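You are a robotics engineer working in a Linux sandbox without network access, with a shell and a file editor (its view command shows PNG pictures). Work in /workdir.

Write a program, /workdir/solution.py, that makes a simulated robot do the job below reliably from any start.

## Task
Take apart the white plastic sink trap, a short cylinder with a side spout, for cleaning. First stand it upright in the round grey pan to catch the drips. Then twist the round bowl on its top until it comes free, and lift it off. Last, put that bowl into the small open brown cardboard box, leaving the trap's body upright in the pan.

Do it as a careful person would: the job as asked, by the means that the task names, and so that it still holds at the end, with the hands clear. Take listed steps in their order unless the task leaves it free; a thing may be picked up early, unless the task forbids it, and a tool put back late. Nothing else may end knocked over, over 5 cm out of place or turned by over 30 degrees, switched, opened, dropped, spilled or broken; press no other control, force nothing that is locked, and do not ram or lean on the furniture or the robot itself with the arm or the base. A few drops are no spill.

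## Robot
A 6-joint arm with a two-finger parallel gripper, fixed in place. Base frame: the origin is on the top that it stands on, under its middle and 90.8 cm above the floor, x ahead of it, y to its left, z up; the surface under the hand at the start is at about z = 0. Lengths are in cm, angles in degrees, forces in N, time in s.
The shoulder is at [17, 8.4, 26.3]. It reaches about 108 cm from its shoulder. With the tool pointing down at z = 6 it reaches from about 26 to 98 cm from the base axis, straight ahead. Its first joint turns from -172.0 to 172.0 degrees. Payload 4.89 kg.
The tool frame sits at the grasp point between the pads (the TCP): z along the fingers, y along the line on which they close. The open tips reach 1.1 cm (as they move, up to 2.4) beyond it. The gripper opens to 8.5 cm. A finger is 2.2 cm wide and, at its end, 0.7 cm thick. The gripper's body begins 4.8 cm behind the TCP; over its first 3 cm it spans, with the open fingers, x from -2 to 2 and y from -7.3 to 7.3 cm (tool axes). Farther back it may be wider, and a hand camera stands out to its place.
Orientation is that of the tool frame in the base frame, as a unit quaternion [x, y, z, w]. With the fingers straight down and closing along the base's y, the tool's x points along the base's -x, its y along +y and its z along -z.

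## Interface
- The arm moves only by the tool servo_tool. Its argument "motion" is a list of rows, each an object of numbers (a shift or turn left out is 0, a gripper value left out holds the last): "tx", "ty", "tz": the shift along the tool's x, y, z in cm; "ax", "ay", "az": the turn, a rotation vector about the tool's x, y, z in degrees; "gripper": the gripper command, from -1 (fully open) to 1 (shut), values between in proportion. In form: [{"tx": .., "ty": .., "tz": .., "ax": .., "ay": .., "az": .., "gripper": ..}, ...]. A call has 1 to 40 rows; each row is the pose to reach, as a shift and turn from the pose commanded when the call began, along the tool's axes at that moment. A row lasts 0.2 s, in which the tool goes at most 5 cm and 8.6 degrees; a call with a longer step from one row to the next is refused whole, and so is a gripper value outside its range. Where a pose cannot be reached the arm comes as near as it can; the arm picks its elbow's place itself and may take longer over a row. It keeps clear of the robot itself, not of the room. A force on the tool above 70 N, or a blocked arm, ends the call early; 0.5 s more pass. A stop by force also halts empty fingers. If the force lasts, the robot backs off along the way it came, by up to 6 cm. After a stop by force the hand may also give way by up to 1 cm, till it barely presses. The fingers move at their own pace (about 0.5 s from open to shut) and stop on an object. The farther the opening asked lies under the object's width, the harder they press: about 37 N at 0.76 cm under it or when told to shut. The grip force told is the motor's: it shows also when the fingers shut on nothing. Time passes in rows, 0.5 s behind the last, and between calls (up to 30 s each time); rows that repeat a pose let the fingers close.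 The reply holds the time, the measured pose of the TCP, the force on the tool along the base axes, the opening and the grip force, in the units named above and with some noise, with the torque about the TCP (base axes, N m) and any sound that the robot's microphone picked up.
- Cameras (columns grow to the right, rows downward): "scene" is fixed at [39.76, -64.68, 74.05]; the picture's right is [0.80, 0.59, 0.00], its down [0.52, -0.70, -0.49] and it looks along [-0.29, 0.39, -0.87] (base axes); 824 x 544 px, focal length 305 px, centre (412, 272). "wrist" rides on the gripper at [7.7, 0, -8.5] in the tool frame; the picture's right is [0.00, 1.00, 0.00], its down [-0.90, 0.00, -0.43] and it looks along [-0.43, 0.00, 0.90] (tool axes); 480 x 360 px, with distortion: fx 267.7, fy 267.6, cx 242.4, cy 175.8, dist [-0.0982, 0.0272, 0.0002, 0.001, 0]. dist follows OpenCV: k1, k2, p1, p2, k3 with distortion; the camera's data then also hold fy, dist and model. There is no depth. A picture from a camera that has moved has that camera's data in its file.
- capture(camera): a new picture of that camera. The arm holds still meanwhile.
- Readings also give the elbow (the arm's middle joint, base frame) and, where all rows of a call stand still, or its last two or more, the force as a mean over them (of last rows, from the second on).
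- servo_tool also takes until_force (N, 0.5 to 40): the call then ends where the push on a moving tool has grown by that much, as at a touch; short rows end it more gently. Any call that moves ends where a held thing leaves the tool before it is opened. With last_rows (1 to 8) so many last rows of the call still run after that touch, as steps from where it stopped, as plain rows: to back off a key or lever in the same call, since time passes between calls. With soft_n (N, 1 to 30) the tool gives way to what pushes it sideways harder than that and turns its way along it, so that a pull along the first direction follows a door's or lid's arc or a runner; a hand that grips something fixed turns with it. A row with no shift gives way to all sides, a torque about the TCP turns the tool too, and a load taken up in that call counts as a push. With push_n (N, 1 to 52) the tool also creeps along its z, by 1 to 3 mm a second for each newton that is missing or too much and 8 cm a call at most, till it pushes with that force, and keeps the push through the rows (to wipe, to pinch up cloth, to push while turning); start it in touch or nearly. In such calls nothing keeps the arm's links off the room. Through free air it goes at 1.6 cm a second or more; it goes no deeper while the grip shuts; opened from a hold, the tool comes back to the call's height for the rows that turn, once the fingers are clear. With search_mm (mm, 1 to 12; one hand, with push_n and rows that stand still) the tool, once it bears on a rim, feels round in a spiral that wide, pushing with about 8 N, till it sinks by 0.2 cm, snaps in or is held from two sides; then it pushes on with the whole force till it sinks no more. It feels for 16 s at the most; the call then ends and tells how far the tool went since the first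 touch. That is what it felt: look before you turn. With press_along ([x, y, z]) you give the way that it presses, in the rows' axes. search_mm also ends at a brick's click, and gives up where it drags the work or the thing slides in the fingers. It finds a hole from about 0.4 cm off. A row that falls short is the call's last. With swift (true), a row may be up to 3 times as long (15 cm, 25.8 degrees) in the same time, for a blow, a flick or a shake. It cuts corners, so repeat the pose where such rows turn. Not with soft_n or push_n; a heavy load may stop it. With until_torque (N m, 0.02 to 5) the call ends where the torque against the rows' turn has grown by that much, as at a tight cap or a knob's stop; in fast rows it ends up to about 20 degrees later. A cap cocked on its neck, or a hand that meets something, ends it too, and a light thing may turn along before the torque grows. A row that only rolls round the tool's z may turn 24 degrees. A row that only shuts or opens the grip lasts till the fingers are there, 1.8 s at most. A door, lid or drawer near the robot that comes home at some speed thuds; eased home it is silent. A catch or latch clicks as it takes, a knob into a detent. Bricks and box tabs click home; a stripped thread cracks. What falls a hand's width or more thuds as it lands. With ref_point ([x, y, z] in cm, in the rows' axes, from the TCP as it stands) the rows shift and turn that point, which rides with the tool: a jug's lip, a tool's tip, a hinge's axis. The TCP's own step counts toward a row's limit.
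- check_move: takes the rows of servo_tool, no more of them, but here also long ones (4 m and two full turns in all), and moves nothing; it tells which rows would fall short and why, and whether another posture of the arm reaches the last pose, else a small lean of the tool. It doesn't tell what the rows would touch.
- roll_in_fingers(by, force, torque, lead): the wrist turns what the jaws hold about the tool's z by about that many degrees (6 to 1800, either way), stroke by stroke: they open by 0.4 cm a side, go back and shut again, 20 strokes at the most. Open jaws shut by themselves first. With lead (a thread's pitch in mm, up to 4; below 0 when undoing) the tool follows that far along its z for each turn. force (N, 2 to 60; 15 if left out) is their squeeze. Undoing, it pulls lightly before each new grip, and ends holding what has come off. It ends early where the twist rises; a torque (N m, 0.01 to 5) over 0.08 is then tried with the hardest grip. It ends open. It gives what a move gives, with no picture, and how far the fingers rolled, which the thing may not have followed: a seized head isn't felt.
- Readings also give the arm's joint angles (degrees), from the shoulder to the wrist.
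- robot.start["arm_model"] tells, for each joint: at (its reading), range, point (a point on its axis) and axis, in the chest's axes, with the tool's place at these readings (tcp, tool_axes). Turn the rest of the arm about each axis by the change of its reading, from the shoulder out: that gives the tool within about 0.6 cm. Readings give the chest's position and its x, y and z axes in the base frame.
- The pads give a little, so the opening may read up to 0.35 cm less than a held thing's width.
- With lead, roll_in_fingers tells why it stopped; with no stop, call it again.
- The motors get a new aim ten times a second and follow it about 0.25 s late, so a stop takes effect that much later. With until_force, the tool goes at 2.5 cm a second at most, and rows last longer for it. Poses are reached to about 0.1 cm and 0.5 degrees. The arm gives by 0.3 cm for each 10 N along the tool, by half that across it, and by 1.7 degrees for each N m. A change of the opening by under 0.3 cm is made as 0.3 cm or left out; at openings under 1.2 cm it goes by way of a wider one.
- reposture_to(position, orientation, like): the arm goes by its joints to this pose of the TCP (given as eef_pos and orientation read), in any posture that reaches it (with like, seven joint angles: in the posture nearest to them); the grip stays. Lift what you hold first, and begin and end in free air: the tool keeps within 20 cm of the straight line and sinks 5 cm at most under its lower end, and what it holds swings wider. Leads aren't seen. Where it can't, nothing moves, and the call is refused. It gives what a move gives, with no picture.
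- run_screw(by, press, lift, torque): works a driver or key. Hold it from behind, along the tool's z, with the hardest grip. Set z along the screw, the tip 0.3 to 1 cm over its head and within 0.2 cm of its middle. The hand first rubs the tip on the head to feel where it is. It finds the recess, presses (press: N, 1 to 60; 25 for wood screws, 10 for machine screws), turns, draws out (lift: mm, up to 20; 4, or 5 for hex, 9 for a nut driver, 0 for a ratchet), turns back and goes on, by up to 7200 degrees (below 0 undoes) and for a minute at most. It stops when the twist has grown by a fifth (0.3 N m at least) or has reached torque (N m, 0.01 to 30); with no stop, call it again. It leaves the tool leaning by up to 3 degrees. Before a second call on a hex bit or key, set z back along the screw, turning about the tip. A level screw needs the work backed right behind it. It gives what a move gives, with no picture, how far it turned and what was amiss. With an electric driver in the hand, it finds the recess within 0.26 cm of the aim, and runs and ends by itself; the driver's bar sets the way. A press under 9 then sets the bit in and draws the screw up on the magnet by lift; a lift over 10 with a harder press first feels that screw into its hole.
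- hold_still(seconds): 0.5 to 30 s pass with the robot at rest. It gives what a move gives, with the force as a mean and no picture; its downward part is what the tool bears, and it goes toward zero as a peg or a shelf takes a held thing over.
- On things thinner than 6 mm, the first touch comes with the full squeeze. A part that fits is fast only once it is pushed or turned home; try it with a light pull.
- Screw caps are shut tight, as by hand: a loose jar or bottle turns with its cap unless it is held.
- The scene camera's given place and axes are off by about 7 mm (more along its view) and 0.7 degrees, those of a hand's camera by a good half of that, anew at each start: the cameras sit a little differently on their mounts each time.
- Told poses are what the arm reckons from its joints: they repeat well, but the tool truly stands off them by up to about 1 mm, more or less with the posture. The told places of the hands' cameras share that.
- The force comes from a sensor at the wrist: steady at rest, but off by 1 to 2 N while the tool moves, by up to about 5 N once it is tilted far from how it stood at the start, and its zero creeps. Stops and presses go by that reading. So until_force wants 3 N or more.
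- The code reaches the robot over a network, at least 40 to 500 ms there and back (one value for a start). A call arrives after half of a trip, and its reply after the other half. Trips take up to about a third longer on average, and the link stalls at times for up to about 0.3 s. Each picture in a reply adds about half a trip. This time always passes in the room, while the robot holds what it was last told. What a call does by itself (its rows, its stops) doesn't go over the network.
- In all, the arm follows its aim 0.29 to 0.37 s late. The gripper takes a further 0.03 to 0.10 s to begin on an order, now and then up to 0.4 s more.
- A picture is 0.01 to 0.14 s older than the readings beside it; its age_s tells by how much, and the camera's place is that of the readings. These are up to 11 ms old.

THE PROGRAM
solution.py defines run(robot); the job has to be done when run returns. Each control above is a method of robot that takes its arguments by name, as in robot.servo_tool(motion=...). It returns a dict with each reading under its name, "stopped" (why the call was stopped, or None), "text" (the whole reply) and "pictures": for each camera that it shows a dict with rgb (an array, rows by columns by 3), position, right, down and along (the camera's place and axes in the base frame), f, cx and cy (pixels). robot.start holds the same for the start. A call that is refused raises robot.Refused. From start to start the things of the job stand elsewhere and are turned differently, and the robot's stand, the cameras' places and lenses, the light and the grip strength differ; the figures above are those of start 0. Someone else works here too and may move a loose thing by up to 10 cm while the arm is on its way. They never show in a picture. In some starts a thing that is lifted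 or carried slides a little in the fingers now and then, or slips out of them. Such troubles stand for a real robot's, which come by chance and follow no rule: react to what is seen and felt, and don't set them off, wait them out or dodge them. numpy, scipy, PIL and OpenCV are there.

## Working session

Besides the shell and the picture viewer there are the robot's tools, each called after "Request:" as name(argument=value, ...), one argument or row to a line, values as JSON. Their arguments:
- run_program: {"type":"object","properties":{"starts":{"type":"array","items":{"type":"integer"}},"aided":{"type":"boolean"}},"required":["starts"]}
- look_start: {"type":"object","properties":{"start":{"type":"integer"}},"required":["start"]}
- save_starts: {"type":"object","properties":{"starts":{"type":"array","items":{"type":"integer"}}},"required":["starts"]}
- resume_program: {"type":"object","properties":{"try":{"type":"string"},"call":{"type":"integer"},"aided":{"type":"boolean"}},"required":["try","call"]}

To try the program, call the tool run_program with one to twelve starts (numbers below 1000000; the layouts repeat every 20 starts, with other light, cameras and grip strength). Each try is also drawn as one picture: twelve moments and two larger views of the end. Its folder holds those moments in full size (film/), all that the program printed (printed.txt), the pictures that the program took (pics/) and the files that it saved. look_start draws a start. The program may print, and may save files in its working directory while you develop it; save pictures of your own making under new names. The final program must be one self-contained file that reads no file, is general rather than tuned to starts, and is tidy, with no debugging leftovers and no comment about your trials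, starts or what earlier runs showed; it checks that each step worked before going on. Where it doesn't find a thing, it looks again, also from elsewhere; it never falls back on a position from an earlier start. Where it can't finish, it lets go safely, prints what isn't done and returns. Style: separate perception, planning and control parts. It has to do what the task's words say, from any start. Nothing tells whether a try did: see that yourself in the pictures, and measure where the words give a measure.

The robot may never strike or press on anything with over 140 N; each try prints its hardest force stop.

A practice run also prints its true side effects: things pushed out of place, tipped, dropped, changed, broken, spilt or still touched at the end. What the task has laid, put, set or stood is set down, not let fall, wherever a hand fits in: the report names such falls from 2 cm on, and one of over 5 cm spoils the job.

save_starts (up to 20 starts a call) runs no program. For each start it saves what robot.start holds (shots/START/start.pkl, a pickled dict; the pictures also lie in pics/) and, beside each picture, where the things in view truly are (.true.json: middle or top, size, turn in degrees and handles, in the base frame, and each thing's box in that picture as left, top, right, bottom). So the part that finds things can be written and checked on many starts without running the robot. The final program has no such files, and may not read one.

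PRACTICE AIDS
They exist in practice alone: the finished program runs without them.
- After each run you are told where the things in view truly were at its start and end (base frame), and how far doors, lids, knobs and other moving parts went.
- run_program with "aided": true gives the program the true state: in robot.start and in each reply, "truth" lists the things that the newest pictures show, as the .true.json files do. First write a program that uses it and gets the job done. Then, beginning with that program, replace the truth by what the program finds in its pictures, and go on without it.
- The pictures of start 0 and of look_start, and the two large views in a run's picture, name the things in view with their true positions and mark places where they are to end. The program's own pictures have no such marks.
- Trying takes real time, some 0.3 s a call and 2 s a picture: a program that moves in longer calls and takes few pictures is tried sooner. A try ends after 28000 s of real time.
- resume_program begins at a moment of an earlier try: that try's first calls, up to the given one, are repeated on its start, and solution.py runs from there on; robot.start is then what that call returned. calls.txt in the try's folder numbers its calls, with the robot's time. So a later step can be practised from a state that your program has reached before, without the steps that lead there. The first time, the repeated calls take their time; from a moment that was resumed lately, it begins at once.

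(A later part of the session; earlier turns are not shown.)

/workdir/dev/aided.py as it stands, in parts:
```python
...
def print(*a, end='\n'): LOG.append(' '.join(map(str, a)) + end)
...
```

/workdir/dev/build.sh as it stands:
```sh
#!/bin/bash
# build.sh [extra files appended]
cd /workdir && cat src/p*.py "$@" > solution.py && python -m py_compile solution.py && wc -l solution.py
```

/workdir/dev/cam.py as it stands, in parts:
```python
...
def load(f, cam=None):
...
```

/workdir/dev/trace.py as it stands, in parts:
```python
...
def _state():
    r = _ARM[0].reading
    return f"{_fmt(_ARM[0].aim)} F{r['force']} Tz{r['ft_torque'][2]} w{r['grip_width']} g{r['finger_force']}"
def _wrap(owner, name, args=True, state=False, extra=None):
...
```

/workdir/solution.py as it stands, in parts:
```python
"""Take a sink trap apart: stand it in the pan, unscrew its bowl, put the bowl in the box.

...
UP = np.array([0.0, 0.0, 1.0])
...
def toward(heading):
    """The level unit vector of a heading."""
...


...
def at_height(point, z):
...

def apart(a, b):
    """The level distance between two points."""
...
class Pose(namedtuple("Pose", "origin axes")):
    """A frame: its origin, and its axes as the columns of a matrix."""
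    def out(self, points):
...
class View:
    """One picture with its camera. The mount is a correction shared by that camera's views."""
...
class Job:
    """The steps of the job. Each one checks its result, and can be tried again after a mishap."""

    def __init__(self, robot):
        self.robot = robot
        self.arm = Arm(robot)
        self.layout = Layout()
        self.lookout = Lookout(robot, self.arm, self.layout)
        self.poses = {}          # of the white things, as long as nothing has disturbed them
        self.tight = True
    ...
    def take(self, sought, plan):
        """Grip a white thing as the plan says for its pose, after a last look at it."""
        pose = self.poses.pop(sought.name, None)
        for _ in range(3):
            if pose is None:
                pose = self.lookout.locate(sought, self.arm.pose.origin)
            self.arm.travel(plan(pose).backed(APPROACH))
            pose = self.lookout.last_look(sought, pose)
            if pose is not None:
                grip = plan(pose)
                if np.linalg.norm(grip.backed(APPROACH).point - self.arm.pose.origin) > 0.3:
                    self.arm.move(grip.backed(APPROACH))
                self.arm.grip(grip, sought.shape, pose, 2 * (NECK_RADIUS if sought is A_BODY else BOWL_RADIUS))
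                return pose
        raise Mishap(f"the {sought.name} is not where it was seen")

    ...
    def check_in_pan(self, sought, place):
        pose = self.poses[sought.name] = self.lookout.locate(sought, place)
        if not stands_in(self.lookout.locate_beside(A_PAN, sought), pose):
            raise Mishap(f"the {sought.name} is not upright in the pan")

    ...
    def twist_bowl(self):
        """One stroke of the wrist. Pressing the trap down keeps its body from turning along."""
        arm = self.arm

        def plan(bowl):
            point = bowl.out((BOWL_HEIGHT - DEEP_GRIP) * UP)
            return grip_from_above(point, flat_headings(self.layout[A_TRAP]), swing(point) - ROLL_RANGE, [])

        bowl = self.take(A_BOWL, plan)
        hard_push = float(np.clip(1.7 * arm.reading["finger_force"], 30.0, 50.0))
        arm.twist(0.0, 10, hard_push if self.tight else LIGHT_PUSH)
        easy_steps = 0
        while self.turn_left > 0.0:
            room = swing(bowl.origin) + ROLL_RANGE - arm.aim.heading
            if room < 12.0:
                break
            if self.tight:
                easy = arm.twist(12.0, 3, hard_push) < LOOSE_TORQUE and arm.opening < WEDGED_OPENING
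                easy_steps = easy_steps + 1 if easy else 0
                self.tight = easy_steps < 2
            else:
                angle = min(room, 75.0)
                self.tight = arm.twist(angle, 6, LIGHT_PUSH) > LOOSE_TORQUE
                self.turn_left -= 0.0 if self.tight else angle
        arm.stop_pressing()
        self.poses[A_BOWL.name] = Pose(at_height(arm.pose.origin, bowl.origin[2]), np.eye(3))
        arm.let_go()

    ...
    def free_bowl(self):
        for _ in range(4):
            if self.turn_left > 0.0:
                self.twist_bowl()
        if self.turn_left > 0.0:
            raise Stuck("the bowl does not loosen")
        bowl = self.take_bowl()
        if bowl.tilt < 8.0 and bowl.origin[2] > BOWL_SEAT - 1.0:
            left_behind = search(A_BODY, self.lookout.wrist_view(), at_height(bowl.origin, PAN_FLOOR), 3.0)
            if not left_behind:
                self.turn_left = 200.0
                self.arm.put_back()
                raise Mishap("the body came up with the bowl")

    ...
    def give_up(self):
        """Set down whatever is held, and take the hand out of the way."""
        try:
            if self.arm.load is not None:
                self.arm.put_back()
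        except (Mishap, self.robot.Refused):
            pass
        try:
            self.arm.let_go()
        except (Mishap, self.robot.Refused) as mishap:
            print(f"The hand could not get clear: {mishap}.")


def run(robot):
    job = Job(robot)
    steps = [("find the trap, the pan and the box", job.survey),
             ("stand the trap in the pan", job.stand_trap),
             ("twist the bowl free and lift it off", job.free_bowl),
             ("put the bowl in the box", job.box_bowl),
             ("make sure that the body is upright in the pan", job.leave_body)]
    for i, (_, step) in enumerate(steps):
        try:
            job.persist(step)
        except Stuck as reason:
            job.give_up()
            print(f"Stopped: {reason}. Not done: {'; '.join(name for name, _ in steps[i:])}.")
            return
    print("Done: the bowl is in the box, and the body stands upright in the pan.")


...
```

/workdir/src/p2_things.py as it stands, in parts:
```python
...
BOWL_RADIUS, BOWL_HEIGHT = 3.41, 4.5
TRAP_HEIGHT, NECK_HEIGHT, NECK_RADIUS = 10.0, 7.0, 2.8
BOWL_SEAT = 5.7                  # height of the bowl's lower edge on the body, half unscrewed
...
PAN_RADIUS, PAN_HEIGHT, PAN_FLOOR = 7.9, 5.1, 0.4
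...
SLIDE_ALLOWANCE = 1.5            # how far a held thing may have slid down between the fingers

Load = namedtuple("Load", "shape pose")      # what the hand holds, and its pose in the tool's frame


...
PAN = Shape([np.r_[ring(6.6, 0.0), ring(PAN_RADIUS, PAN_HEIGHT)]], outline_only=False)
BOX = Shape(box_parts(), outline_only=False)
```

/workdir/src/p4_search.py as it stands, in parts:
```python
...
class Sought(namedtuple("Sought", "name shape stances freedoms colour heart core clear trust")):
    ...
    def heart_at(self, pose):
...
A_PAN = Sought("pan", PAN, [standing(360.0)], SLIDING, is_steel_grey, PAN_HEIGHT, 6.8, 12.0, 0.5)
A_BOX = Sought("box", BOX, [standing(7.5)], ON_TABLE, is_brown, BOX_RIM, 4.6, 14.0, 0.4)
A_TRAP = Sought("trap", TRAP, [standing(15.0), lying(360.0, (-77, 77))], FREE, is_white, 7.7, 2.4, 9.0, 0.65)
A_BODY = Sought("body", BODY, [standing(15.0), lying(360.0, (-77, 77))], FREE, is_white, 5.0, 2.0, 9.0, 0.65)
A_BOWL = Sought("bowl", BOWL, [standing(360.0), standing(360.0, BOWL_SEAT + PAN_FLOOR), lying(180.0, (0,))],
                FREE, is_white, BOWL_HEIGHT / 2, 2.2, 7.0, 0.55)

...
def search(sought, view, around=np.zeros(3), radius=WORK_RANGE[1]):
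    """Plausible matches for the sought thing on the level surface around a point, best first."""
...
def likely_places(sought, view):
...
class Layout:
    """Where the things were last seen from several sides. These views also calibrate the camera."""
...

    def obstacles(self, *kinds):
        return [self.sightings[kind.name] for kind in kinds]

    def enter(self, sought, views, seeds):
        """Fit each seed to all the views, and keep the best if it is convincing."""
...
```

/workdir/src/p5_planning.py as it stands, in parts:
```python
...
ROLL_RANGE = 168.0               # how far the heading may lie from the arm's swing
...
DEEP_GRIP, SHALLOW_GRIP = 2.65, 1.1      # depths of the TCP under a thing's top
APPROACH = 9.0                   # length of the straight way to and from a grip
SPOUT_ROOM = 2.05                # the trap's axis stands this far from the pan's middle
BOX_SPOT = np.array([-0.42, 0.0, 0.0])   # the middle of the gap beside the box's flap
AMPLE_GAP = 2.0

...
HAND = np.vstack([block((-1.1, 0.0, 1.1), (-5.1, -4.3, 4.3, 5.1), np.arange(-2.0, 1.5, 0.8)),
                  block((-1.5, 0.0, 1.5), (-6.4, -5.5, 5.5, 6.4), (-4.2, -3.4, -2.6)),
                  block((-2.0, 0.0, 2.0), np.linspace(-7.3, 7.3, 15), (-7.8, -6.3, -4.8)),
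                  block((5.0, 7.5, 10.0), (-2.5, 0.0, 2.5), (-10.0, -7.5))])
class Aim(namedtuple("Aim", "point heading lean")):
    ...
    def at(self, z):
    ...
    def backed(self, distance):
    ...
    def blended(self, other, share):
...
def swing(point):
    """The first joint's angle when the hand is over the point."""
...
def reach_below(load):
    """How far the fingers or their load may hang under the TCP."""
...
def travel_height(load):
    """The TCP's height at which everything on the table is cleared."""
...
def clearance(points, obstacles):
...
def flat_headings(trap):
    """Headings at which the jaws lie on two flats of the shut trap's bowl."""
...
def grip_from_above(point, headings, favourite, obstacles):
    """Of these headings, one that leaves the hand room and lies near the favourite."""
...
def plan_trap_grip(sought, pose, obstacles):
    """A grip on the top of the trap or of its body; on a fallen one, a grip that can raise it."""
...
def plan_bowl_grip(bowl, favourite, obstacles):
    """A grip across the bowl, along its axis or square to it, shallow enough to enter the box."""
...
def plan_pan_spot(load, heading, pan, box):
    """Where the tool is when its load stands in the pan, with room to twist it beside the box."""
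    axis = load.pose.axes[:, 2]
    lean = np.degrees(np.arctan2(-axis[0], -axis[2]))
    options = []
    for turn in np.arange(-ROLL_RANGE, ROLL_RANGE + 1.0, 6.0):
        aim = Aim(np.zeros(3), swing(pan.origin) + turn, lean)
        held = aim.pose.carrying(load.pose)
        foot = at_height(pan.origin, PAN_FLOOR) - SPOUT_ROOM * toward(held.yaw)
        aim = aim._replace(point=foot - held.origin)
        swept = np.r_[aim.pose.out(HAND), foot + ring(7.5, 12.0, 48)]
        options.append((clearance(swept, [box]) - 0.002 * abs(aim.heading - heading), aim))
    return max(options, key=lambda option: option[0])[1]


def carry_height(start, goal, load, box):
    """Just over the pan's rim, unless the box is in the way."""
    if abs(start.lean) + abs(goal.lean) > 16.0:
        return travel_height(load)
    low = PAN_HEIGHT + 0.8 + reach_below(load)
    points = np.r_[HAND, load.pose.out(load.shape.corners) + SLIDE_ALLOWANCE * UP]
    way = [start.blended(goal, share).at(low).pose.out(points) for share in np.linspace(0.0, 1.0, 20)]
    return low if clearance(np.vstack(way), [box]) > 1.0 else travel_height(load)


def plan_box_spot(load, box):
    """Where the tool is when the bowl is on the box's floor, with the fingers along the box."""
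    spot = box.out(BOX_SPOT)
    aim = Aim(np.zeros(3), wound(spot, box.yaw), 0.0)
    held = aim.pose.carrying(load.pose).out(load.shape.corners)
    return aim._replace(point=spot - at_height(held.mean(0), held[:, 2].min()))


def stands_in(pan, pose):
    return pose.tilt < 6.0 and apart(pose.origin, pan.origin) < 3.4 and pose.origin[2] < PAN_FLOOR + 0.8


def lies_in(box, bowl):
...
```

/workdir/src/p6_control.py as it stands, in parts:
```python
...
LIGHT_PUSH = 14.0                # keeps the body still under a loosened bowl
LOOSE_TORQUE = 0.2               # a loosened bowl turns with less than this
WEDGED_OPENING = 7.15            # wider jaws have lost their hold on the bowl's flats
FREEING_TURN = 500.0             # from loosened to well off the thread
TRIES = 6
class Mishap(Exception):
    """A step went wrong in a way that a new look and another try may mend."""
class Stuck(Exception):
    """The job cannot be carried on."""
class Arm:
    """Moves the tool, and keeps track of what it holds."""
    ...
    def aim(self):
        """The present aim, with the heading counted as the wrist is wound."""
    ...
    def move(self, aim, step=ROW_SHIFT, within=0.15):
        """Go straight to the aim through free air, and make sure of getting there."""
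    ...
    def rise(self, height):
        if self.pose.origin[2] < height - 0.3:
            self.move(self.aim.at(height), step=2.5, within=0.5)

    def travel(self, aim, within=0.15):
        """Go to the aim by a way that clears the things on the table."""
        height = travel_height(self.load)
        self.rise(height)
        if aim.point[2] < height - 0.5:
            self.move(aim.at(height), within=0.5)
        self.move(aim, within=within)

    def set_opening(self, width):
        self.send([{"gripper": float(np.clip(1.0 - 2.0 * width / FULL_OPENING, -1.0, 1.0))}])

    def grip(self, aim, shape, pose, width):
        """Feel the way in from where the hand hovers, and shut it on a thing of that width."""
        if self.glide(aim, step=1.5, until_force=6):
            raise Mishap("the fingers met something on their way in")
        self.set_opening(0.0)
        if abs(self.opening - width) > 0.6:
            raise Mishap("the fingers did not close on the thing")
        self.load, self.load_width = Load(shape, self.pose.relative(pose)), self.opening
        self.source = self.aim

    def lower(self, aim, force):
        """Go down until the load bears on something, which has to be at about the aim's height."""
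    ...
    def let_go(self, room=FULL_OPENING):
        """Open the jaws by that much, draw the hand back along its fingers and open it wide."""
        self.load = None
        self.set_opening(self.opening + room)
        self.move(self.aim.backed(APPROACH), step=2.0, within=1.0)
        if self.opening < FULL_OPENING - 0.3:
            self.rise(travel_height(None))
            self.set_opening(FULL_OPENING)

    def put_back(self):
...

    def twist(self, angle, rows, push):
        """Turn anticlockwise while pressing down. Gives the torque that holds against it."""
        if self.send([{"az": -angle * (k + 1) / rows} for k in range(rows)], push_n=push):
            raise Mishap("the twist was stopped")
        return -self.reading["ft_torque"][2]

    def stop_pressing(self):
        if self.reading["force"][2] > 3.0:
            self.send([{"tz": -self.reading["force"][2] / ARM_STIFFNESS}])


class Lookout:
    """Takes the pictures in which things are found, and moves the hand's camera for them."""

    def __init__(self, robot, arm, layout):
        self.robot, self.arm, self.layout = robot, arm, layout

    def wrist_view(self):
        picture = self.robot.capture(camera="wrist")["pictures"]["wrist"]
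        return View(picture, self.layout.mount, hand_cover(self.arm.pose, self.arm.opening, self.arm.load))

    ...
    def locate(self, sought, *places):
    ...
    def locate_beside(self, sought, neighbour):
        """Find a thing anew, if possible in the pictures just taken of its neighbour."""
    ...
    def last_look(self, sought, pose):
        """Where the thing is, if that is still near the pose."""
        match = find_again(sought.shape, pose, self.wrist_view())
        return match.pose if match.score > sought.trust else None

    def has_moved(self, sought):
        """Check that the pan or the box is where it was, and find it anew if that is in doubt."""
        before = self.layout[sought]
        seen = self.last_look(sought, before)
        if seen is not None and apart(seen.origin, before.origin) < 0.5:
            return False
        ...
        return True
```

```bash
cd /workdir; cut -c1-230 runs/012_start3/log.txt; wc -l src/*
```

```text
0 search [box] -> [M0.62@(49.40,-9.97,0.00 y136 t0) M0.48@(49.41,-9.95,0.00 y-43 t0) M0.29@(46.06,-72.55,0.00 y51 t0)]  
   pic 1 A(48.20,-11.28,25.66 h50 l-0)
10 search [box [49.4, -10.0, 0.0] 14.00] -> [M0.63@(48.01,-10.45,0.00 y137 t0) M0.39@(43.57,-15.15,0.00 y137 t0) M0.25@(52.90,-5.31,0.00 y136 t0)]  
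   pic 2 A(46.52,-9.55,30.75 h-32 l0)
15 search [box [48.0, -10.5, 0.0] 14.00] -> [M0.57@(48.23,-9.69,0.00 y137 t0) M0.44@(48.24,-9.65,0.00 y-43 t0) M0.32@(51.19,-6.52,0.00 y137 t0)]  
   pic 3 A(48.64,-8.77,25.73 h-112 l-0)
18 search [box [48.0, -10.5, 0.0] 14.00] -> [M0.58@(48.90,-9.93,0.00 y137 t0) M0.32@(52.94,-5.62,0.00 y137 t0) M0.29@(47.24,-11.56,0.00 y-43 t0)]  
18 enter  -> True  box (48.44,-10.25,0.00 y137 t0) [0.71 0.61 0.63] mount [-0.24  0.42 -0.27 -0.28 -0.09  0.03]
18 search [pan] -> [M0.69@(69.76,-40.87,0.00 y0 t0) M0.31@(30.14,-3.63,0.00 y0 t0)]  
   pic 4 A(70.73,-39.40,22.10 h-123 l0)
23 search [pan [69.8, -40.9, 0.0] 14.00] -> [M0.72@(69.39,-41.00,0.00 y0 t0)]  
   pic 5 A(68.06,-39.77,27.09 h-43 l0)
27 search [pan [69.4, -41.0, 0.0] 14.00] -> [M0.76@(69.31,-41.03,0.00 y0 t0)]  
   pic 6 A(67.81,-42.05,22.07 h37 l-0)
30 search [pan [69.3, -41.0, 0.0] 14.00] -> [M0.86@(69.29,-41.06,0.00 y0 t0)]  
30 enter  -> True  pan (69.33,-41.04,0.00 y0 t0) [0.69 0.80 0.91] mount [-0.31  0.52 -0.12 -0.08  0.05  0.15]
30 search [trap] -> [M0.86@(57.06,-56.17,0.00 y-46 t0) M0.66@(57.21,-56.18,0.00 y24 t0) M0.61@(57.18,-56.20,0.00 y74 t0)]  
   pic 7 A(55.41,-56.92,24.72 h22 l-0)
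37 search [trap [57.1, -56.2, 0.0] 14.00] -> [M0.96@(56.62,-56.65,0.00 y-45 t0) M0.72@(56.62,-56.63,0.00 y25 t0) M0.63@(56.62,-56.64,0.00 y111 t0)]  
   pic 8 A(55.65,-55.07,29.68 h-58 l0)
41 search [trap [56.6, -56.6, 0.0] 14.00] -> [M0.95@(56.60,-56.59,0.00 y-45 t0) M0.69@(56.60,-56.58,0.00 y-89 t0) M0.64@(56.59,-56.59,0.00 y14 t0)]  
   pic 9 A(58.04,-55.46,24.65 h-139 l0)
45 search [trap [56.6, -56.6, 0.0] 14.00] -> [M0.87@(56.63,-56.58,0.00 y-44 t0) M0.59@(56.64,-56.59,0.00 y-137 t0) M0.54@(56.63,-56.58,0.00 y131 t0)]  
45 enter  -> True  trap (56.63,-56.61,-0.06 y-45 t0) [0.95 0.94 0.87] mount [-0.32  0.46 -0.11 -0.18  0.08  0.18]
45 survey  -> None A(58.04,-55.46,24.65 h-139 l0) F[-0.1, -0.3, -0.3] Tz0.01 w8.52 g0.0 
   pic 10 A(56.63,-56.58,16.33 h-44 l-0)
50 find_again [(56.63,-56.61,-0.06 y-45 t0)] -> M0.89@(56.62,-56.58,-0.06 y-45 t0)  
56 grip [A(56.62,-56.59,7.29 h-45 l0) (56.62,-56.58,-0.06 y-45 t0) 6.82] -> None A(56.64,-56.62,7.36 h-45 l0) F[0.2, 0.1, -0.9] Tz0.01 w6.8 g23.3 
   pic 11 A(67.90,-39.73,14.92 h-44 l0)
60 find_again [(69.33,-41.04,0.00 y0 t0)] -> M0.82@(69.35,-41.06,0.00 y0 t0)  
64 lower [A(67.86,-39.67,7.82 h-43 l0) 4] -> None A(67.78,-39.71,7.75 h-43 l0) F[-0.3, -0.2, -2.2] Tz0.0 w6.8 g23.3 
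   pic 12 A(66.38,-40.77,24.69 h37 l0)
70 search [trap [67.8, -39.6, 0.0] 14.00] -> [M0.86@(67.87,-39.57,0.00 y-44 t0) M0.69@(67.86,-39.54,0.00 y50 t0) M0.61@(67.85,-39.50,0.00 y-93 t0)]  
   pic 13 A(66.54,-38.32,29.73 h-43 l-0)
74 search [trap [67.9, -39.6, 0.0] 14.00] -> [M0.83@(67.79,-39.84,0.00 y-43 t0) M0.61@(67.76,-39.82,0.00 y0 t0) M0.60@(67.77,-39.84,0.00 y44 t0)]  
   pic 14 A(68.86,-38.08,24.68 h-123 l-0)
78 search [trap [67.9, -39.6, 0.0] 14.00] -> [M0.62@(67.61,-39.82,0.00 y-51 t0) M0.60@(67.60,-39.78,0.00 y-116 t0) M0.55@(67.58,-39.81,0.00 y2 t0)]  
78 enter  -> True  trap (67.71,-39.68,0.42 y-43 t0) [0.91 0.88 0.85] mount [-0.38  0.54 -0.11 -0.02  0.2   0.23]
78 enter  -> True  pan (69.31,-40.98,0.00 y0 t0) [0.80 0.71 0.63] mount [-0.38  0.53 -0.06 -0.02  0.21  0.23]
78 stand_trap  -> None A(68.86,-38.08,24.68 h-123 l-0) F[-0.3, 0.1, 0.2] Tz0.01 w8.52 g0.1 
   pic 15 A(67.70,-39.68,16.97 h-211 l-0)
83 find_again [(67.72,-39.67,6.10 y0 t0)] -> M0.57@(67.82,-39.79,6.10 y0 t0)  
90 grip [A(67.82,-39.79,7.95 h-211 l0) (67.82,-39.79,6.10 y0 t0) 6.82] -> None A(67.88,-39.86,7.95 h-211 l-0) F[-0.1, 0.2, -0.3] Tz0.0 w6.96 g23.8 
93 twist [0.00 10 40.46] -> -0.04 A(68.02,-39.94,7.24 h-211 l-1) F[-8.4, 6.4, 40.2] Tz0.04 w7.0 g23.6 
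94 twist [12.00 3 40.46] -> 0.41 A(68.24,-40.10,7.20 h-200 l-1) F[1.6, -0.1, 36.5] Tz-0.41 w7.04 g23.5 
95 twist [12.00 3 40.46] -> 0.44 A(68.22,-40.12,7.13 h-188 l-1) F[-1.4, 0.9, 38.9] Tz-0.44 w7.08 g23.0 
97 twist [12.00 3 40.46] -> 0.46 A(68.21,-40.13,7.08 h-176 l-1) F[-1.3, 0.3, 38.5] Tz-0.46 w7.12 g23.2 
98 twist [12.00 3 40.46] -> 0.45 A(68.19,-40.15,7.05 h-164 l-1) F[-1.8, 0.6, 39.3] Tz-0.45 w7.16 g23.3 
100 twist [12.00 3 40.46] -> 0.46 A(68.20,-40.23,6.97 h-152 l0) F[-1.8, -0.1, 39.7] Tz-0.46 w7.24 g23.2 
101 twist [12.00 3 40.46] -> 0.47 A(68.24,-40.24,6.95 h-140 l0) F[-0.9, -2.3, 37.8] Tz-0.47 w7.28 g23.3 
103 twist [12.00 3 40.46] -> 0.28 A(68.22,-40.23,6.95 h-128 l0) F[-3.8, 0.5, 41.2] Tz-0.28 w7.28 g22.7 
104 twist [12.00 3 40.46] -> 0.11 A(68.20,-40.24,6.95 h-115 l0) F[-3.1, 0.4, 41.6] Tz-0.11 w7.28 g22.6 
106 twist [12.00 3 40.46] -> 0.11 A(68.19,-40.23,6.95 h-103 l0) F[-5.8, -1.6, 39.0] Tz-0.11 w7.28 g22.4 
107 twist [12.00 3 40.46] -> 0.09 A(68.18,-40.23,6.94 h-92 l1) F[-5.6, -1.5, 41.8] Tz-0.09 w7.32 g22.7 
108 twist [12.00 3 40.46] -> 0.11 A(68.17,-40.25,6.94 h-80 l1) F[-3.6, -1.4, 39.0] Tz-0.11 w7.32 g22.2 
110 twist [12.00 3 40.46] -> 0.12 A(68.16,-40.26,6.92 h-68 l1) F[-5.8, -4.4, 38.5] Tz-0.12 w7.36 g22.6 
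111 twist [12.00 3 40.46] -> 0.10 A(68.12,-40.27,6.90 h-55 l1) F[-6.3, -4.3, 38.9] Tz-0.1 w7.4 g22.6 
113 twist [12.00 3 40.46] -> 0.09 A(68.12,-40.28,6.89 h-44 l1) F[-5.8, -1.8, 41.2] Tz-0.09 w7.4 g21.9 
114 twist [12.00 3 40.46] -> 0.12 A(68.11,-40.29,6.88 h-32 l1) F[-4.2, -0.4, 41.0] Tz-0.12 w7.44 g22.9 
116 twist [12.00 3 40.46] -> 0.08 A(68.12,-40.31,6.87 h-19 l1) F[-4.0, -1.0, 39.1] Tz-0.08 w7.44 g21.9 
117 twist [12.00 3 40.46] -> 0.12 A(68.11,-40.32,6.85 h-8 l1) F[-2.1, -5.6, 37.9] Tz-0.12 w7.48 g22.0 
118 twist [12.00 3 40.46] -> 0.08 A(68.10,-40.34,6.82 h4 l1) F[-4.8, -6.0, 40.5] Tz-0.08 w7.52 g22.0 
120 twist [12.00 3 40.46] -> 0.07 A(68.12,-40.33,6.81 h16 l1) F[-2.7, -0.2, 42.4] Tz-0.07 w7.56 g21.5 
121 twist [12.00 3 40.46] -> 0.09 A(68.12,-40.34,6.81 h28 l1) F[-2.2, -0.5, 42.0] Tz-0.09 w7.56 g22.0 
122 twist [12.00 3 40.46] -> 0.09 A(68.14,-40.35,6.81 h40 l0) F[-2.2, -5.8, 39.2] Tz-0.09 w7.6 g21.9 
124 twist [12.00 3 40.46] -> 0.11 A(68.15,-40.36,6.82 h53 l0) F[-4.1, -6.7, 40.6] Tz-0.11 w7.6 g21.7 
125 twist [12.00 3 40.46] -> 0.11 A(68.17,-40.35,6.83 h65 l0) F[-4.2, -6.1, 41.0] Tz-0.11 w7.6 g21.9 
127 twist [12.00 3 40.46] -> 0.10 A(68.19,-40.36,6.83 h77 l-0) F[-0.5, -6.9, 38.4] Tz-0.1 w7.6 g21.3 
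128 twist [12.00 3 40.46] -> 0.10 A(68.22,-40.36,6.84 h89 l-0) F[-1.2, -6.6, 38.7] Tz-0.1 w7.64 g21.2 
130 twist [12.00 3 40.46] -> 0.11 A(68.26,-40.37,6.82 h101 l-0) F[-1.2, -5.1, 43.7] Tz-0.11 w7.64 g21.4 
131 twist [12.00 3 40.46] -> 0.11 A(68.28,-40.35,6.82 h112 l-1) F[4.9, -6.4, 37.9] Tz-0.11 w7.64 g21.6 
132 twist [12.00 3 40.46] -> 0.10 A(68.30,-40.33,6.80 h125 l-1) F[-1.2, -2.3, 41.3] Tz-0.1 w7.68 g21.6 
134 stop_pressing [] -> None A(67.91,-39.79,6.85 h125 l-0) F[-0.2, -1.2, 1.8] Tz-0.05 w7.68 g21.7 
   pic 16 A(67.91,-39.80,16.91 h-211 l-0)
149 find_again [(67.91,-39.79,6.10 y0 t0)] -> M0.72@(67.81,-39.75,6.10 y0 t0)  
156 grip [A(67.81,-39.75,7.95 h-211 l0) (67.81,-39.75,6.10 y0 t0) 6.82] -> None A(67.82,-39.68,8.06 h-211 l0) F[-0.1, 0.4, -0.7] Tz0.0 w6.96 g23.9 
158 twist [0.00 10 40.63] -> -0.01 A(67.99,-39.79,7.43 h-211 l-0) F[-5.4, 6.1, 40.3] Tz0.01 w7.0 g24.2 
160 twist [12.00 3 40.63] -> 0.10 A(68.04,-39.84,7.43 h-200 l-0) F[-6.8, 5.0, 38.8] Tz-0.1 w7.0 g23.9 
161 twist [12.00 3 40.63] -> 0.12 A(68.07,-39.84,7.43 h-187 l-0) F[-4.7, 5.1, 40.9] Tz-0.12 w7.0 g23.3 
163 twist [75.00 6 14.00] -> 0.09 A(68.00,-39.73,7.50 h-112 l-0) F[-0.3, 2.0, 15.2] Tz-0.09 w7.0 g23.2 
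165 twist [75.00 6 14.00] -> 0.08 A(67.86,-39.80,7.56 h-37 l0) F[-2.2, 1.4, 16.0] Tz-0.08 w7.0 g23.4 
167 twist [75.00 6 14.00] -> 0.09 A(67.91,-39.92,7.57 h37 l0) F[-1.4, -3.3, 13.3] Tz-0.09 w7.0 g23.8 
169 twist [75.00 6 14.00] -> 0.12 A(67.99,-39.91,7.57 h112 l-0) F[2.5, -2.5, 13.9] Tz-0.12 w7.0 g23.1 
171 twist [12.48 6 14.00] -> 0.10 A(67.99,-39.88,7.57 h125 l0) F[1.9, -3.8, 14.0] Tz-0.1 w7.0 g23.6 
172 stop_pressing [] -> None A(67.80,-39.70,7.57 h125 l0) F[0.5, -0.9, -0.1] Tz-0.01 w7.0 g23.8 
   pic 17 A(67.85,-39.69,16.95 h-211 l0)
187 find_again [(67.80,-39.70,6.10 y0 t0)] -> M0.84@(67.70,-39.62,6.10 y0 t0)  
194 grip [A(67.70,-39.62,7.95 h-211 l0) (67.70,-39.62,6.10 y0 t0) 6.82] -> None A(67.59,-39.63,8.01 h-211 l0) F[-0.4, 0.1, -0.6] Tz0.0 w6.96 g23.4 
196 twist [0.00 10 14.00] -> 0.01 A(67.70,-39.69,7.78 h-211 l-0) F[-1.7, 1.5, 14.6] Tz-0.01 w6.96 g23.5 
198 twist [75.00 6 14.00] -> 0.10 A(67.69,-39.76,7.71 h-137 l-0) F[-0.4, -0.7, 12.5] Tz-0.1 w6.96 g23.3 
200 twist [75.00 6 14.00] -> 0.11 A(67.78,-39.75,7.66 h-61 l0) F[1.7, -1.7, 13.1] Tz-0.11 w6.96 g23.0 
202 twist [75.00 6 14.00] -> 0.10 A(67.84,-39.68,7.68 h14 l0) F[2.6, -0.3, 13.3] Tz-0.1 w6.96 g23.3 
204 stop_pressing [] -> None A(67.62,-39.59,7.69 h14 l-0) F[0.7, -0.1, 0.0] Tz-0.02 w6.96 g23.3 
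   pic 18 A(67.63,-39.60,18.50 h-211 l0)
214 find_again [(67.62,-39.59,6.10 y0 t0)] -> M0.83@(67.50,-39.65,6.10 y0 t0)  
221 grip [A(67.50,-39.65,9.50 h-211 l0) (67.50,-39.65,6.10 y0 t0) 6.82] -> None A(67.54,-39.64,9.56 h-211 l0) F[-0.7, 0.4, 1.9] Tz0.0 w6.92 g23.6 
   pic 19 A(67.53,-39.61,19.22 h-211 l0)
222 search [body [67.5, -39.7, 0.4] 3.00] -> [M0.91@(67.51,-39.66,0.40 y19 t0) M0.54@(67.47,-39.67,0.40 y135 t0) M0.53@(67.47,-39.67,0.40 y180 t0)]  
222 free_bowl  -> None A(67.53,-39.61,19.22 h-211 l0) F[0.2, -0.1, -1.4] Tz-0.02 w6.92 g23.7 
   pic 20 A(48.77,-10.51,19.27 h137 l-0)
235 find_again [(48.49,-10.22,0.00 y137 t0)] -> M0.57@(48.53,-10.18,0.00 y137 t0)  
242 lower [A(48.83,-10.50,3.47 h136 l0) 3] -> None A(48.85,-10.58,4.47 h137 l0) F[0.6, 0.7, -1.2] Tz-0.01 w6.92 g23.2 
   pic 21 A(48.78,-10.55,22.05 h137 l0)
250 find_again [(48.49,-10.22,0.00 y137 t0)] -> M0.58@(48.52,-10.16,0.00 y137 t0)  
250 find_again [(48.81,-10.58,1.01 y-12 t0)] -> M0.70@(48.70,-10.47,1.01 y-12 t0)  
250 box_bowl  -> None A(48.78,-10.55,22.05 h137 l0) F[0.4, 0.5, -0.9] Tz-0.03 w8.52 g0.1 
   pic 22 A(66.28,-40.74,22.00 h37 l0)
254 search [body [67.7, -39.7, 0.0] 14.00] -> [M0.91@(67.66,-39.58,0.00 y19 t0) M0.58@(67.63,-39.56,0.00 y-49 t0) M0.58@(67.64,-39.58,0.00 y-129 t0)]  
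   pic 23 A(66.38,-38.36,26.94 h-43 l0)
258 search [body [67.7, -39.6, 0.0] 14.00] -> [M0.85@(67.66,-39.73,0.00 y20 t0) M0.58@(67.61,-39.77,0.00 y79 t0) M0.55@(67.61,-39.75,0.00 y-23 t0)]  
   pic 24 A(68.60,-38.08,22.01 h-124 l-0)
262 search [body [67.7, -39.6, 0.0] 14.00] -> [M0.77@(67.52,-39.76,0.00 y20 t0) M0.45@(66.09,-41.99,-0.00 y-62 t0) M0.44@(67.46,-39.80,0.00 y95 t0)]  
262 enter  -> True  body (67.57,-39.67,0.30 y19 t0) [0.92 0.87 0.82] mount [-0.38  0.54 -0.06 -0.    0.21  0.23]
262 enter  -> True  pan (69.46,-40.83,0.00 y0 t0) [0.85 0.79 0.66] mount [-0.37  0.55 -0.08  0.    0.17  0.34]
262 leave_body  -> None A(68.60,-38.08,22.01 h-124 l-0) F[0.0, 0.2, -0.7] Tz0.01 w8.52 g0.0 
  151 src/p1_geometry.py
   44 src/p2_things.py
  176 src/p3_perception.py
  175 src/p4_search.py
  155 src/p5_planning.py
  206 src/p6_control.py
  200 src/p7_job.py
 1107 total
```

View /workdir/runs/012_start3/film.png

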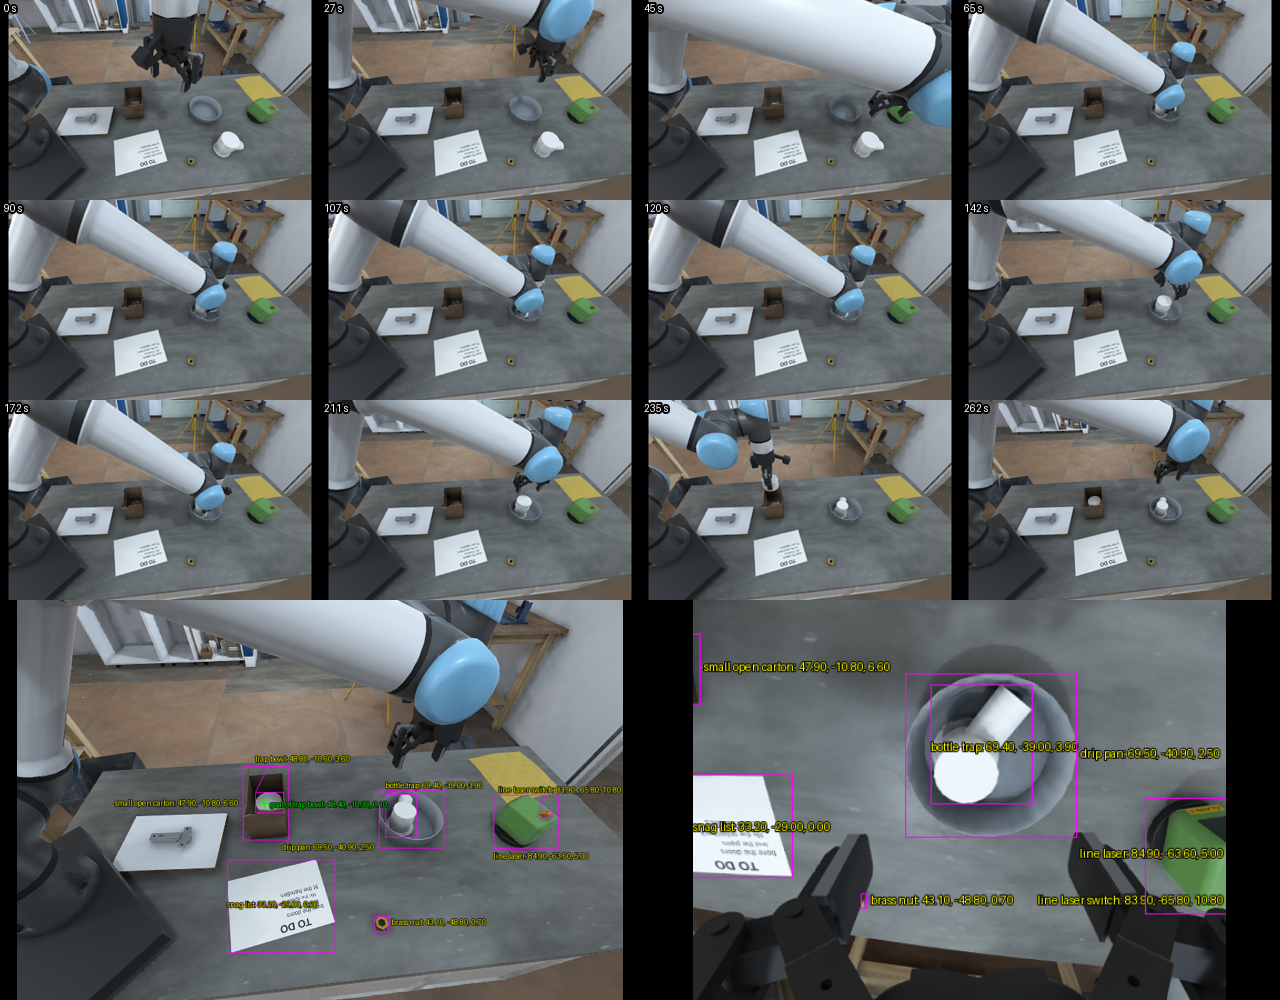

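```bash
cd /workdir && grep -E '^(push|T )' runs/009_start16/log.txt | cut -c1-260; python - <<'EOF'
p='/workdir/src/p4_search.py'; s=open(p).read()
s=s.replace("FREE, is_white, BOWL_HEIGHT / 2, 2.2, 7.0, 0.55)","FREE, is_white, BOWL_HEIGHT / 2, 2.2, 7.0, 0.43)")
s=s.replace("7.7, 2.4, 9.0, 0.65)","7.7, 2.4, 9.0, 0.6)").replace("5.0, 2.0, 9.0, 0.65)","5.0, 2.0, 9.0, 0.6)")
s=s.replace('''
    def obstacles(self, *kinds):
        return [self.sightings[kind.name] for kind in kinds]
''','')
open(p,'w').write(s)

p='/workdir/src/p2_things.py'; s=open(p).read()
s=s.replace('''Load = namedtuple("Load", "shape pose")      # what the hand holds, and its pose in the tool's frame
''','''Thing = namedtuple("Thing", "shape pose")    # the hand's load has its pose in the tool's frame
''')
open(p,'w').write(s)

p='/workdir/src/p5_planning.py'; s=open(p).read()
s=s.replace('''SPOUT_ROOM = 2.05                # the trap's axis stands this far from the pan's middle
''','''SPOUT_ROOM = 2.05                # the trap's axis stands this far from the pan's middle
SPOUT_SKEW = 25.0                # and its spout this far round toward the wall that is to stop it
''')
s=s.replace("SPOUT_ROOM * toward(held.yaw)","SPOUT_ROOM * toward(held.yaw - SPOUT_SKEW)")
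s=s.replace("options.append((clearance(swept, [box])","options.append((clearance(swept, [Thing(BOX, box)])")
a=s.index('def carry_height'); b=s.index('def plan_box_spot')
s=s[:a]+'''def height_over_pan(load):
    return PAN_HEIGHT + 0.8 + reach_below(load)


def carry_height(start, goal, load, box):
    """The goal's own height, unless the box is in the way or the load has to be tipped."""
    points = np.r_[HAND, load.pose.out(load.shape.corners) + SLIDE_ALLOWANCE * UP]
    way = [start.at(goal.point[2]).blended(goal, share).pose.out(points) for share in np.linspace(0, 1, 20)]
    if abs(start.lean - goal.lean) < 10.0 and clearance(np.vstack(way), [Thing(BOX, box)]) > 1.0:
        return goal.point[2]
    return travel_height(load)


'''+s[b:]
s=s.replace('''def stands_in(''','''def hard_push(grip_force, failures):
    """As much push as jaws of this strength bear, and more each time that it was too little."""
    return float(min(max(1.5 * grip_force, 30.0) + 5.0 * failures, 50.0))


def stands_in(''')
open(p,'w').write(s)

p='/workdir/src/p6_control.py'; s=open(p).read()
s=s.replace("WEDGED_OPENING = 7.15 ","WEDGED_OPENING = 7.2  ")
s=s.replace("Load(shape,","Thing(shape,")
s=s.replace("self.move(self.aim.at(height), step=2.5, within=0.5)","self.move(self.aim.at(height), step=2.5 if self.load is None else 1.2, within=0.5)")
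a=s.index('    def travel('); b=s.index('    def set_opening')
s=s[:a]+'''    def travel(self, aim, height=None, within=0.15):
        """Go to the aim, crossing at a height that clears the things on the table."""
        height = height or travel_height(self.load)
        self.rise(height)
        if aim.point[2] < height - 0.5:
            self.move(aim.at(height), within=0.5)
        self.move(aim, within=within)

'''+s[b:]
s=s.replace('''        self.move(self.aim.backed(APPROACH), step=2.0, within=1.0)
        if self.opening''','''        if self.pose.origin[2] < travel_height(None):
            self.move(self.aim.backed(APPROACH), step=2.0, within=1.0)
        if self.opening''')
s=s.replace('''    def twist(self, angle, rows, push):''','''    def roll_left(self):
        """How far the wrist can still turn anticlockwise."""
        return swing(self.pose.origin) + ROLL_RANGE - self.aim.heading

    def twist(self, angle, rows, push):''')
s=s.replace('''    def stop_pressing(self):''','''    def loosen(self, push):
        """Twist in small steps under a hard push. Tells whether the thread has surely given."""
        self.twist(0.0, 8, push)
        easy_steps = 0
        while self.roll_left() > 12.0 and self.opening < WEDGED_OPENING:
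            if easy_steps == 2:
                return True
            easy_steps = easy_steps + 1 if self.twist(12.0, 3, push) < LOOSE_TORQUE else 0
        return False

    def unscrew(self, angle):
        """Turn a loosened bowl by up to that angle. Gives the angle, or None if it is still tight."""
        angle = min(angle, self.roll_left())
        steps = int(np.ceil(angle / 85.0))
        self.twist(0.0, 3, LIGHT_PUSH)
        for _ in range(steps):
            if self.twist(angle / steps, 6, LIGHT_PUSH) > LOOSE_TORQUE:
                return None
        return angle

    def stop_pressing(self):''')
s=s.replace("match.score > sought.trust else None","match.score > sought.trust + 0.05 else None")
a=s.index('    def has_moved')
s=s[:a]+'''    def still_there(self, sought):
        seen = self.last_look(sought, self.layout[sought])
        return seen is not None and apart(seen.origin, self.layout[sought].origin) < 0.5

    def glimpse(self, sought, around):
        """The thing's pose, if one picture from here shows it close to that point."""
        matches = search(sought, self.wrist_view(), around, 3.0)
        if matches and matches[0].score > sought.trust and apart(sought.heart_at(matches[0].pose), around) < 3.0:
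            return matches[0].pose
        return None
'''
open(p,'w').write(s)
EOF
cat > src/p7_job.py <<'EOF'


# ======================================================================================
# The job
# ======================================================================================

class Job:
    """The steps of the job. Each one checks its result, and can be tried again after a mishap."""

    def __init__(self, robot):
        self.robot = robot
        self.arm = Arm(robot)
        self.layout = Layout()
        self.lookout = Lookout(robot, self.arm, self.layout)
        self.expected = {}       # poses of the white things, until a hand has been at them
        self.tight = True
        self.tight_strokes = 0
        self.turn_left = FREEING_TURN

    # ---- Picking up and setting down ----

    def take(self, sought, plan):
        """Grip a white thing as the plan says for its pose, after a last look at it."""
        arm = self.arm
        pose = self.expected.pop(sought.name, None)
        for _ in range(3):
            if pose is None:
                pose = self.lookout.locate(sought, arm.pose.origin)
            arm.travel(plan(pose).backed(APPROACH))
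            pose = self.lookout.last_look(sought, pose)
            if pose is not None:
                grip = plan(pose)
                if np.linalg.norm(grip.backed(APPROACH).point - arm.pose.origin) > 0.3:
                    arm.move(grip.backed(APPROACH))
                arm.grip(grip, sought.shape, pose, 2 * (NECK_RADIUS if sought is A_BODY else BOWL_RADIUS))
                return pose
        raise Mishap(f"the {sought.name} is not where it was seen")

    def carry_to(self, vessel, plan, height):
        """Bring the load over its planned spot in the pan or the box, wherever that is by then."""
        arm, layout = self.arm, self.layout
        seen_twice = False
        for _ in range(4):
            before = layout[vessel]
            spot = plan(before)
            arm.travel(spot.at(height), carry_height(arm.aim, spot.at(height), arm.load, layout[A_BOX]))
            if seen_twice or self.lookout.still_there(vessel):
                return spot
            seen_twice = apart(self.lookout.locate(vessel, before.origin).origin, before.origin) < 0.5
        raise Mishap(f"the {vessel.name} does not stay in one place")

    def stand_in_pan(self, sought):
        arm, layout = self.arm, self.layout
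        if arm.load is None:
            self.take(sought, lambda pose: plan_trap_grip(sought, pose, [Thing(BOX, layout[A_BOX])]))
        spot = self.carry_to(A_PAN, lambda pan: plan_pan_spot(arm.load, arm.source.heading, pan, layout[A_BOX]),
                             height_over_pan(arm.load))
        arm.lower(spot, force=4)
        arm.let_go()
        if not self.is_in_pan(sought, spot.point):
            raise Mishap(f"the {sought.name} is not upright in the pan")

    def take_bowl(self):
        layout = self.layout

        def plan(bowl):
            obstacles = [Thing(BOX, layout[A_BOX])]
            if apart(bowl.origin, layout[A_PAN].origin) > PAN_RADIUS:
                obstacles.append(Thing(PAN, layout[A_PAN]))
            return plan_bowl_grip(bowl, layout[A_BOX].yaw, obstacles)

        bowl = self.take(A_BOWL, plan)
        self.arm.rise(travel_height(self.arm.load))
        return bowl

    def twist_bowl(self):
        """One stroke of the wrist. Pressing the trap down keeps its body from turning along."""
        arm = self.arm

        def plan(bowl):
            point = bowl.out((BOWL_HEIGHT - DEEP_GRIP) * UP)
            return grip_from_above(point, flat_headings(self.layout[A_TRAP]), swing(point) - ROLL_RANGE, [])

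        bowl = self.take(A_BOWL, plan)
        try:
            if self.tight:
                self.tight = not arm.loosen(hard_push(arm.reading["finger_force"], self.tight_strokes))
                self.tight_strokes += self.tight
            if not self.tight:
                turned = arm.unscrew(self.turn_left)
                self.tight = turned is None
                self.turn_left -= turned or 0.0
        finally:
            arm.stop_pressing()
            self.expected[A_BOWL.name] = Pose(at_height(arm.pose.origin, bowl.origin[2]), np.eye(3))
            arm.let_go()

    # ---- Checks ----

    def is_in_pan(self, sought, place):
        pose = self.expected[sought.name] = self.lookout.locate(sought, place)
        return stands_in(self.lookout.locate_beside(A_PAN, sought), pose)

    def is_in_box(self, place):
        pose = self.expected[A_BOWL.name] = self.lookout.locate(A_BOWL, place)
        return lies_in(self.lookout.locate_beside(A_BOX, A_BOWL), pose)

    # ---- Steps ----

    def survey(self):
        view = View(self.robot.start["pictures"]["scene"], np.zeros(6))
        for sought in (A_BOX, A_PAN, A_TRAP):
            self.lookout.locate(sought, *likely_places(sought, view))
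        self.expected[A_TRAP.name] = self.layout[A_TRAP]

    def stand_trap(self):
        self.stand_in_pan(A_TRAP)
        self.expected[A_BOWL.name] = Pose(at_height(self.layout[A_TRAP].origin, PAN_FLOOR + BOWL_SEAT), np.eye(3))

    def free_bowl(self):
        if self.arm.load is not None:
            self.arm.put_back()
        for _ in range(8):
            if self.turn_left > 1.0:
                self.twist_bowl()
        if self.turn_left > 1.0:
            raise Stuck("the bowl does not come loose")
        bowl = self.take_bowl()
        was_seated = bowl.tilt < 8.0 and bowl.origin[2] > BOWL_SEAT - 1.0
        if was_seated and self.lookout.glimpse(A_BODY, at_height(bowl.origin, PAN_FLOOR)) is None:
            self.turn_left = 300.0
            raise Mishap("the body came up with the bowl")

    def box_bowl(self):
        arm = self.arm
        if arm.load is None:
            if self.is_in_box(arm.pose.origin):
                return
            self.take_bowl()
        spot = self.carry_to(A_BOX, lambda box: plan_box_spot(arm.load, box), travel_height(arm.load))
        arm.lower(spot, force=3)
        arm.let_go(room=0.7)
        arm.rise(22.0)
        bowl = self.lookout.glimpse(A_BOWL, at_height(spot.point, 1.0))
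        if bowl is None or not lies_in(self.layout[A_BOX], bowl) or not self.lookout.still_there(A_BOX):
            raise Mishap("the bowl is not clearly in the box")

    def leave_body(self):
        if self.arm.load is not None or not self.is_in_pan(A_BODY, self.layout[A_TRAP].origin):
            self.stand_in_pan(A_BODY)

    # ---- When something goes wrong ----

    def persist(self, step):
        """Run a step until it works. A load that twice cannot be set down is put back first."""
        for attempt in range(TRIES):
            try:
                if attempt and self.arm.load is None:
                    self.arm.let_go()
                elif attempt and attempt % 2 == 0:
                    self.arm.put_back()
                return step()
            except (Mishap, self.robot.Refused) as mishap:
                print(f"Mishap: {mishap}.")
        raise Stuck("too many mishaps")

    def give_up(self):
        """Set down whatever is held, and take the hand out of the way."""
        for action in ([self.arm.put_back] if self.arm.load is not None else []) + [self.arm.let_go]:
            try:
                action()
            except (Mishap, self.robot.Refused) as mishap:
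                print(f"Mishap while letting go: {mishap}.")


def run(robot):
    job = Job(robot)
    steps = [("find the trap, the pan and the box", job.survey),
             ("stand the trap in the pan", job.stand_trap),
             ("twist the bowl free and lift it off", job.free_bowl),
             ("put the bowl in the box", job.box_bowl),
             ("make sure that the body is upright in the pan", job.leave_body)]
    for i, (_, step) in enumerate(steps):
        try:
            job.persist(step)
        except Stuck as reason:
            job.give_up()
            print(f"Stopped: {reason}. Not done: {'; '.join(name for name, _ in steps[i:])}.")
            return
    print("Done: the bowl is in the box, and the body stands upright in the pan.")
EOF
dev/build.sh dev/trace.py; python -c "exec(open('/workdir/solution.py').read())"
```

```text
push 55.0 [68.21, -39.79, 6.99] [-58.1   1.4] F [-7.8, 6.5, 51.1] T [0.29, -0.6, 0.16] w 7.24 19.1  
T -0.4 F 47.8; T -0.14 F 43.6; loose 58.2 [68.46, -39.89, 6.52] [-34.4   1. ] F [3.7, 2.0, 43.6] T [0.05, 0.1, -0.14] w 7.88 16.3  
1177 solution.py
```

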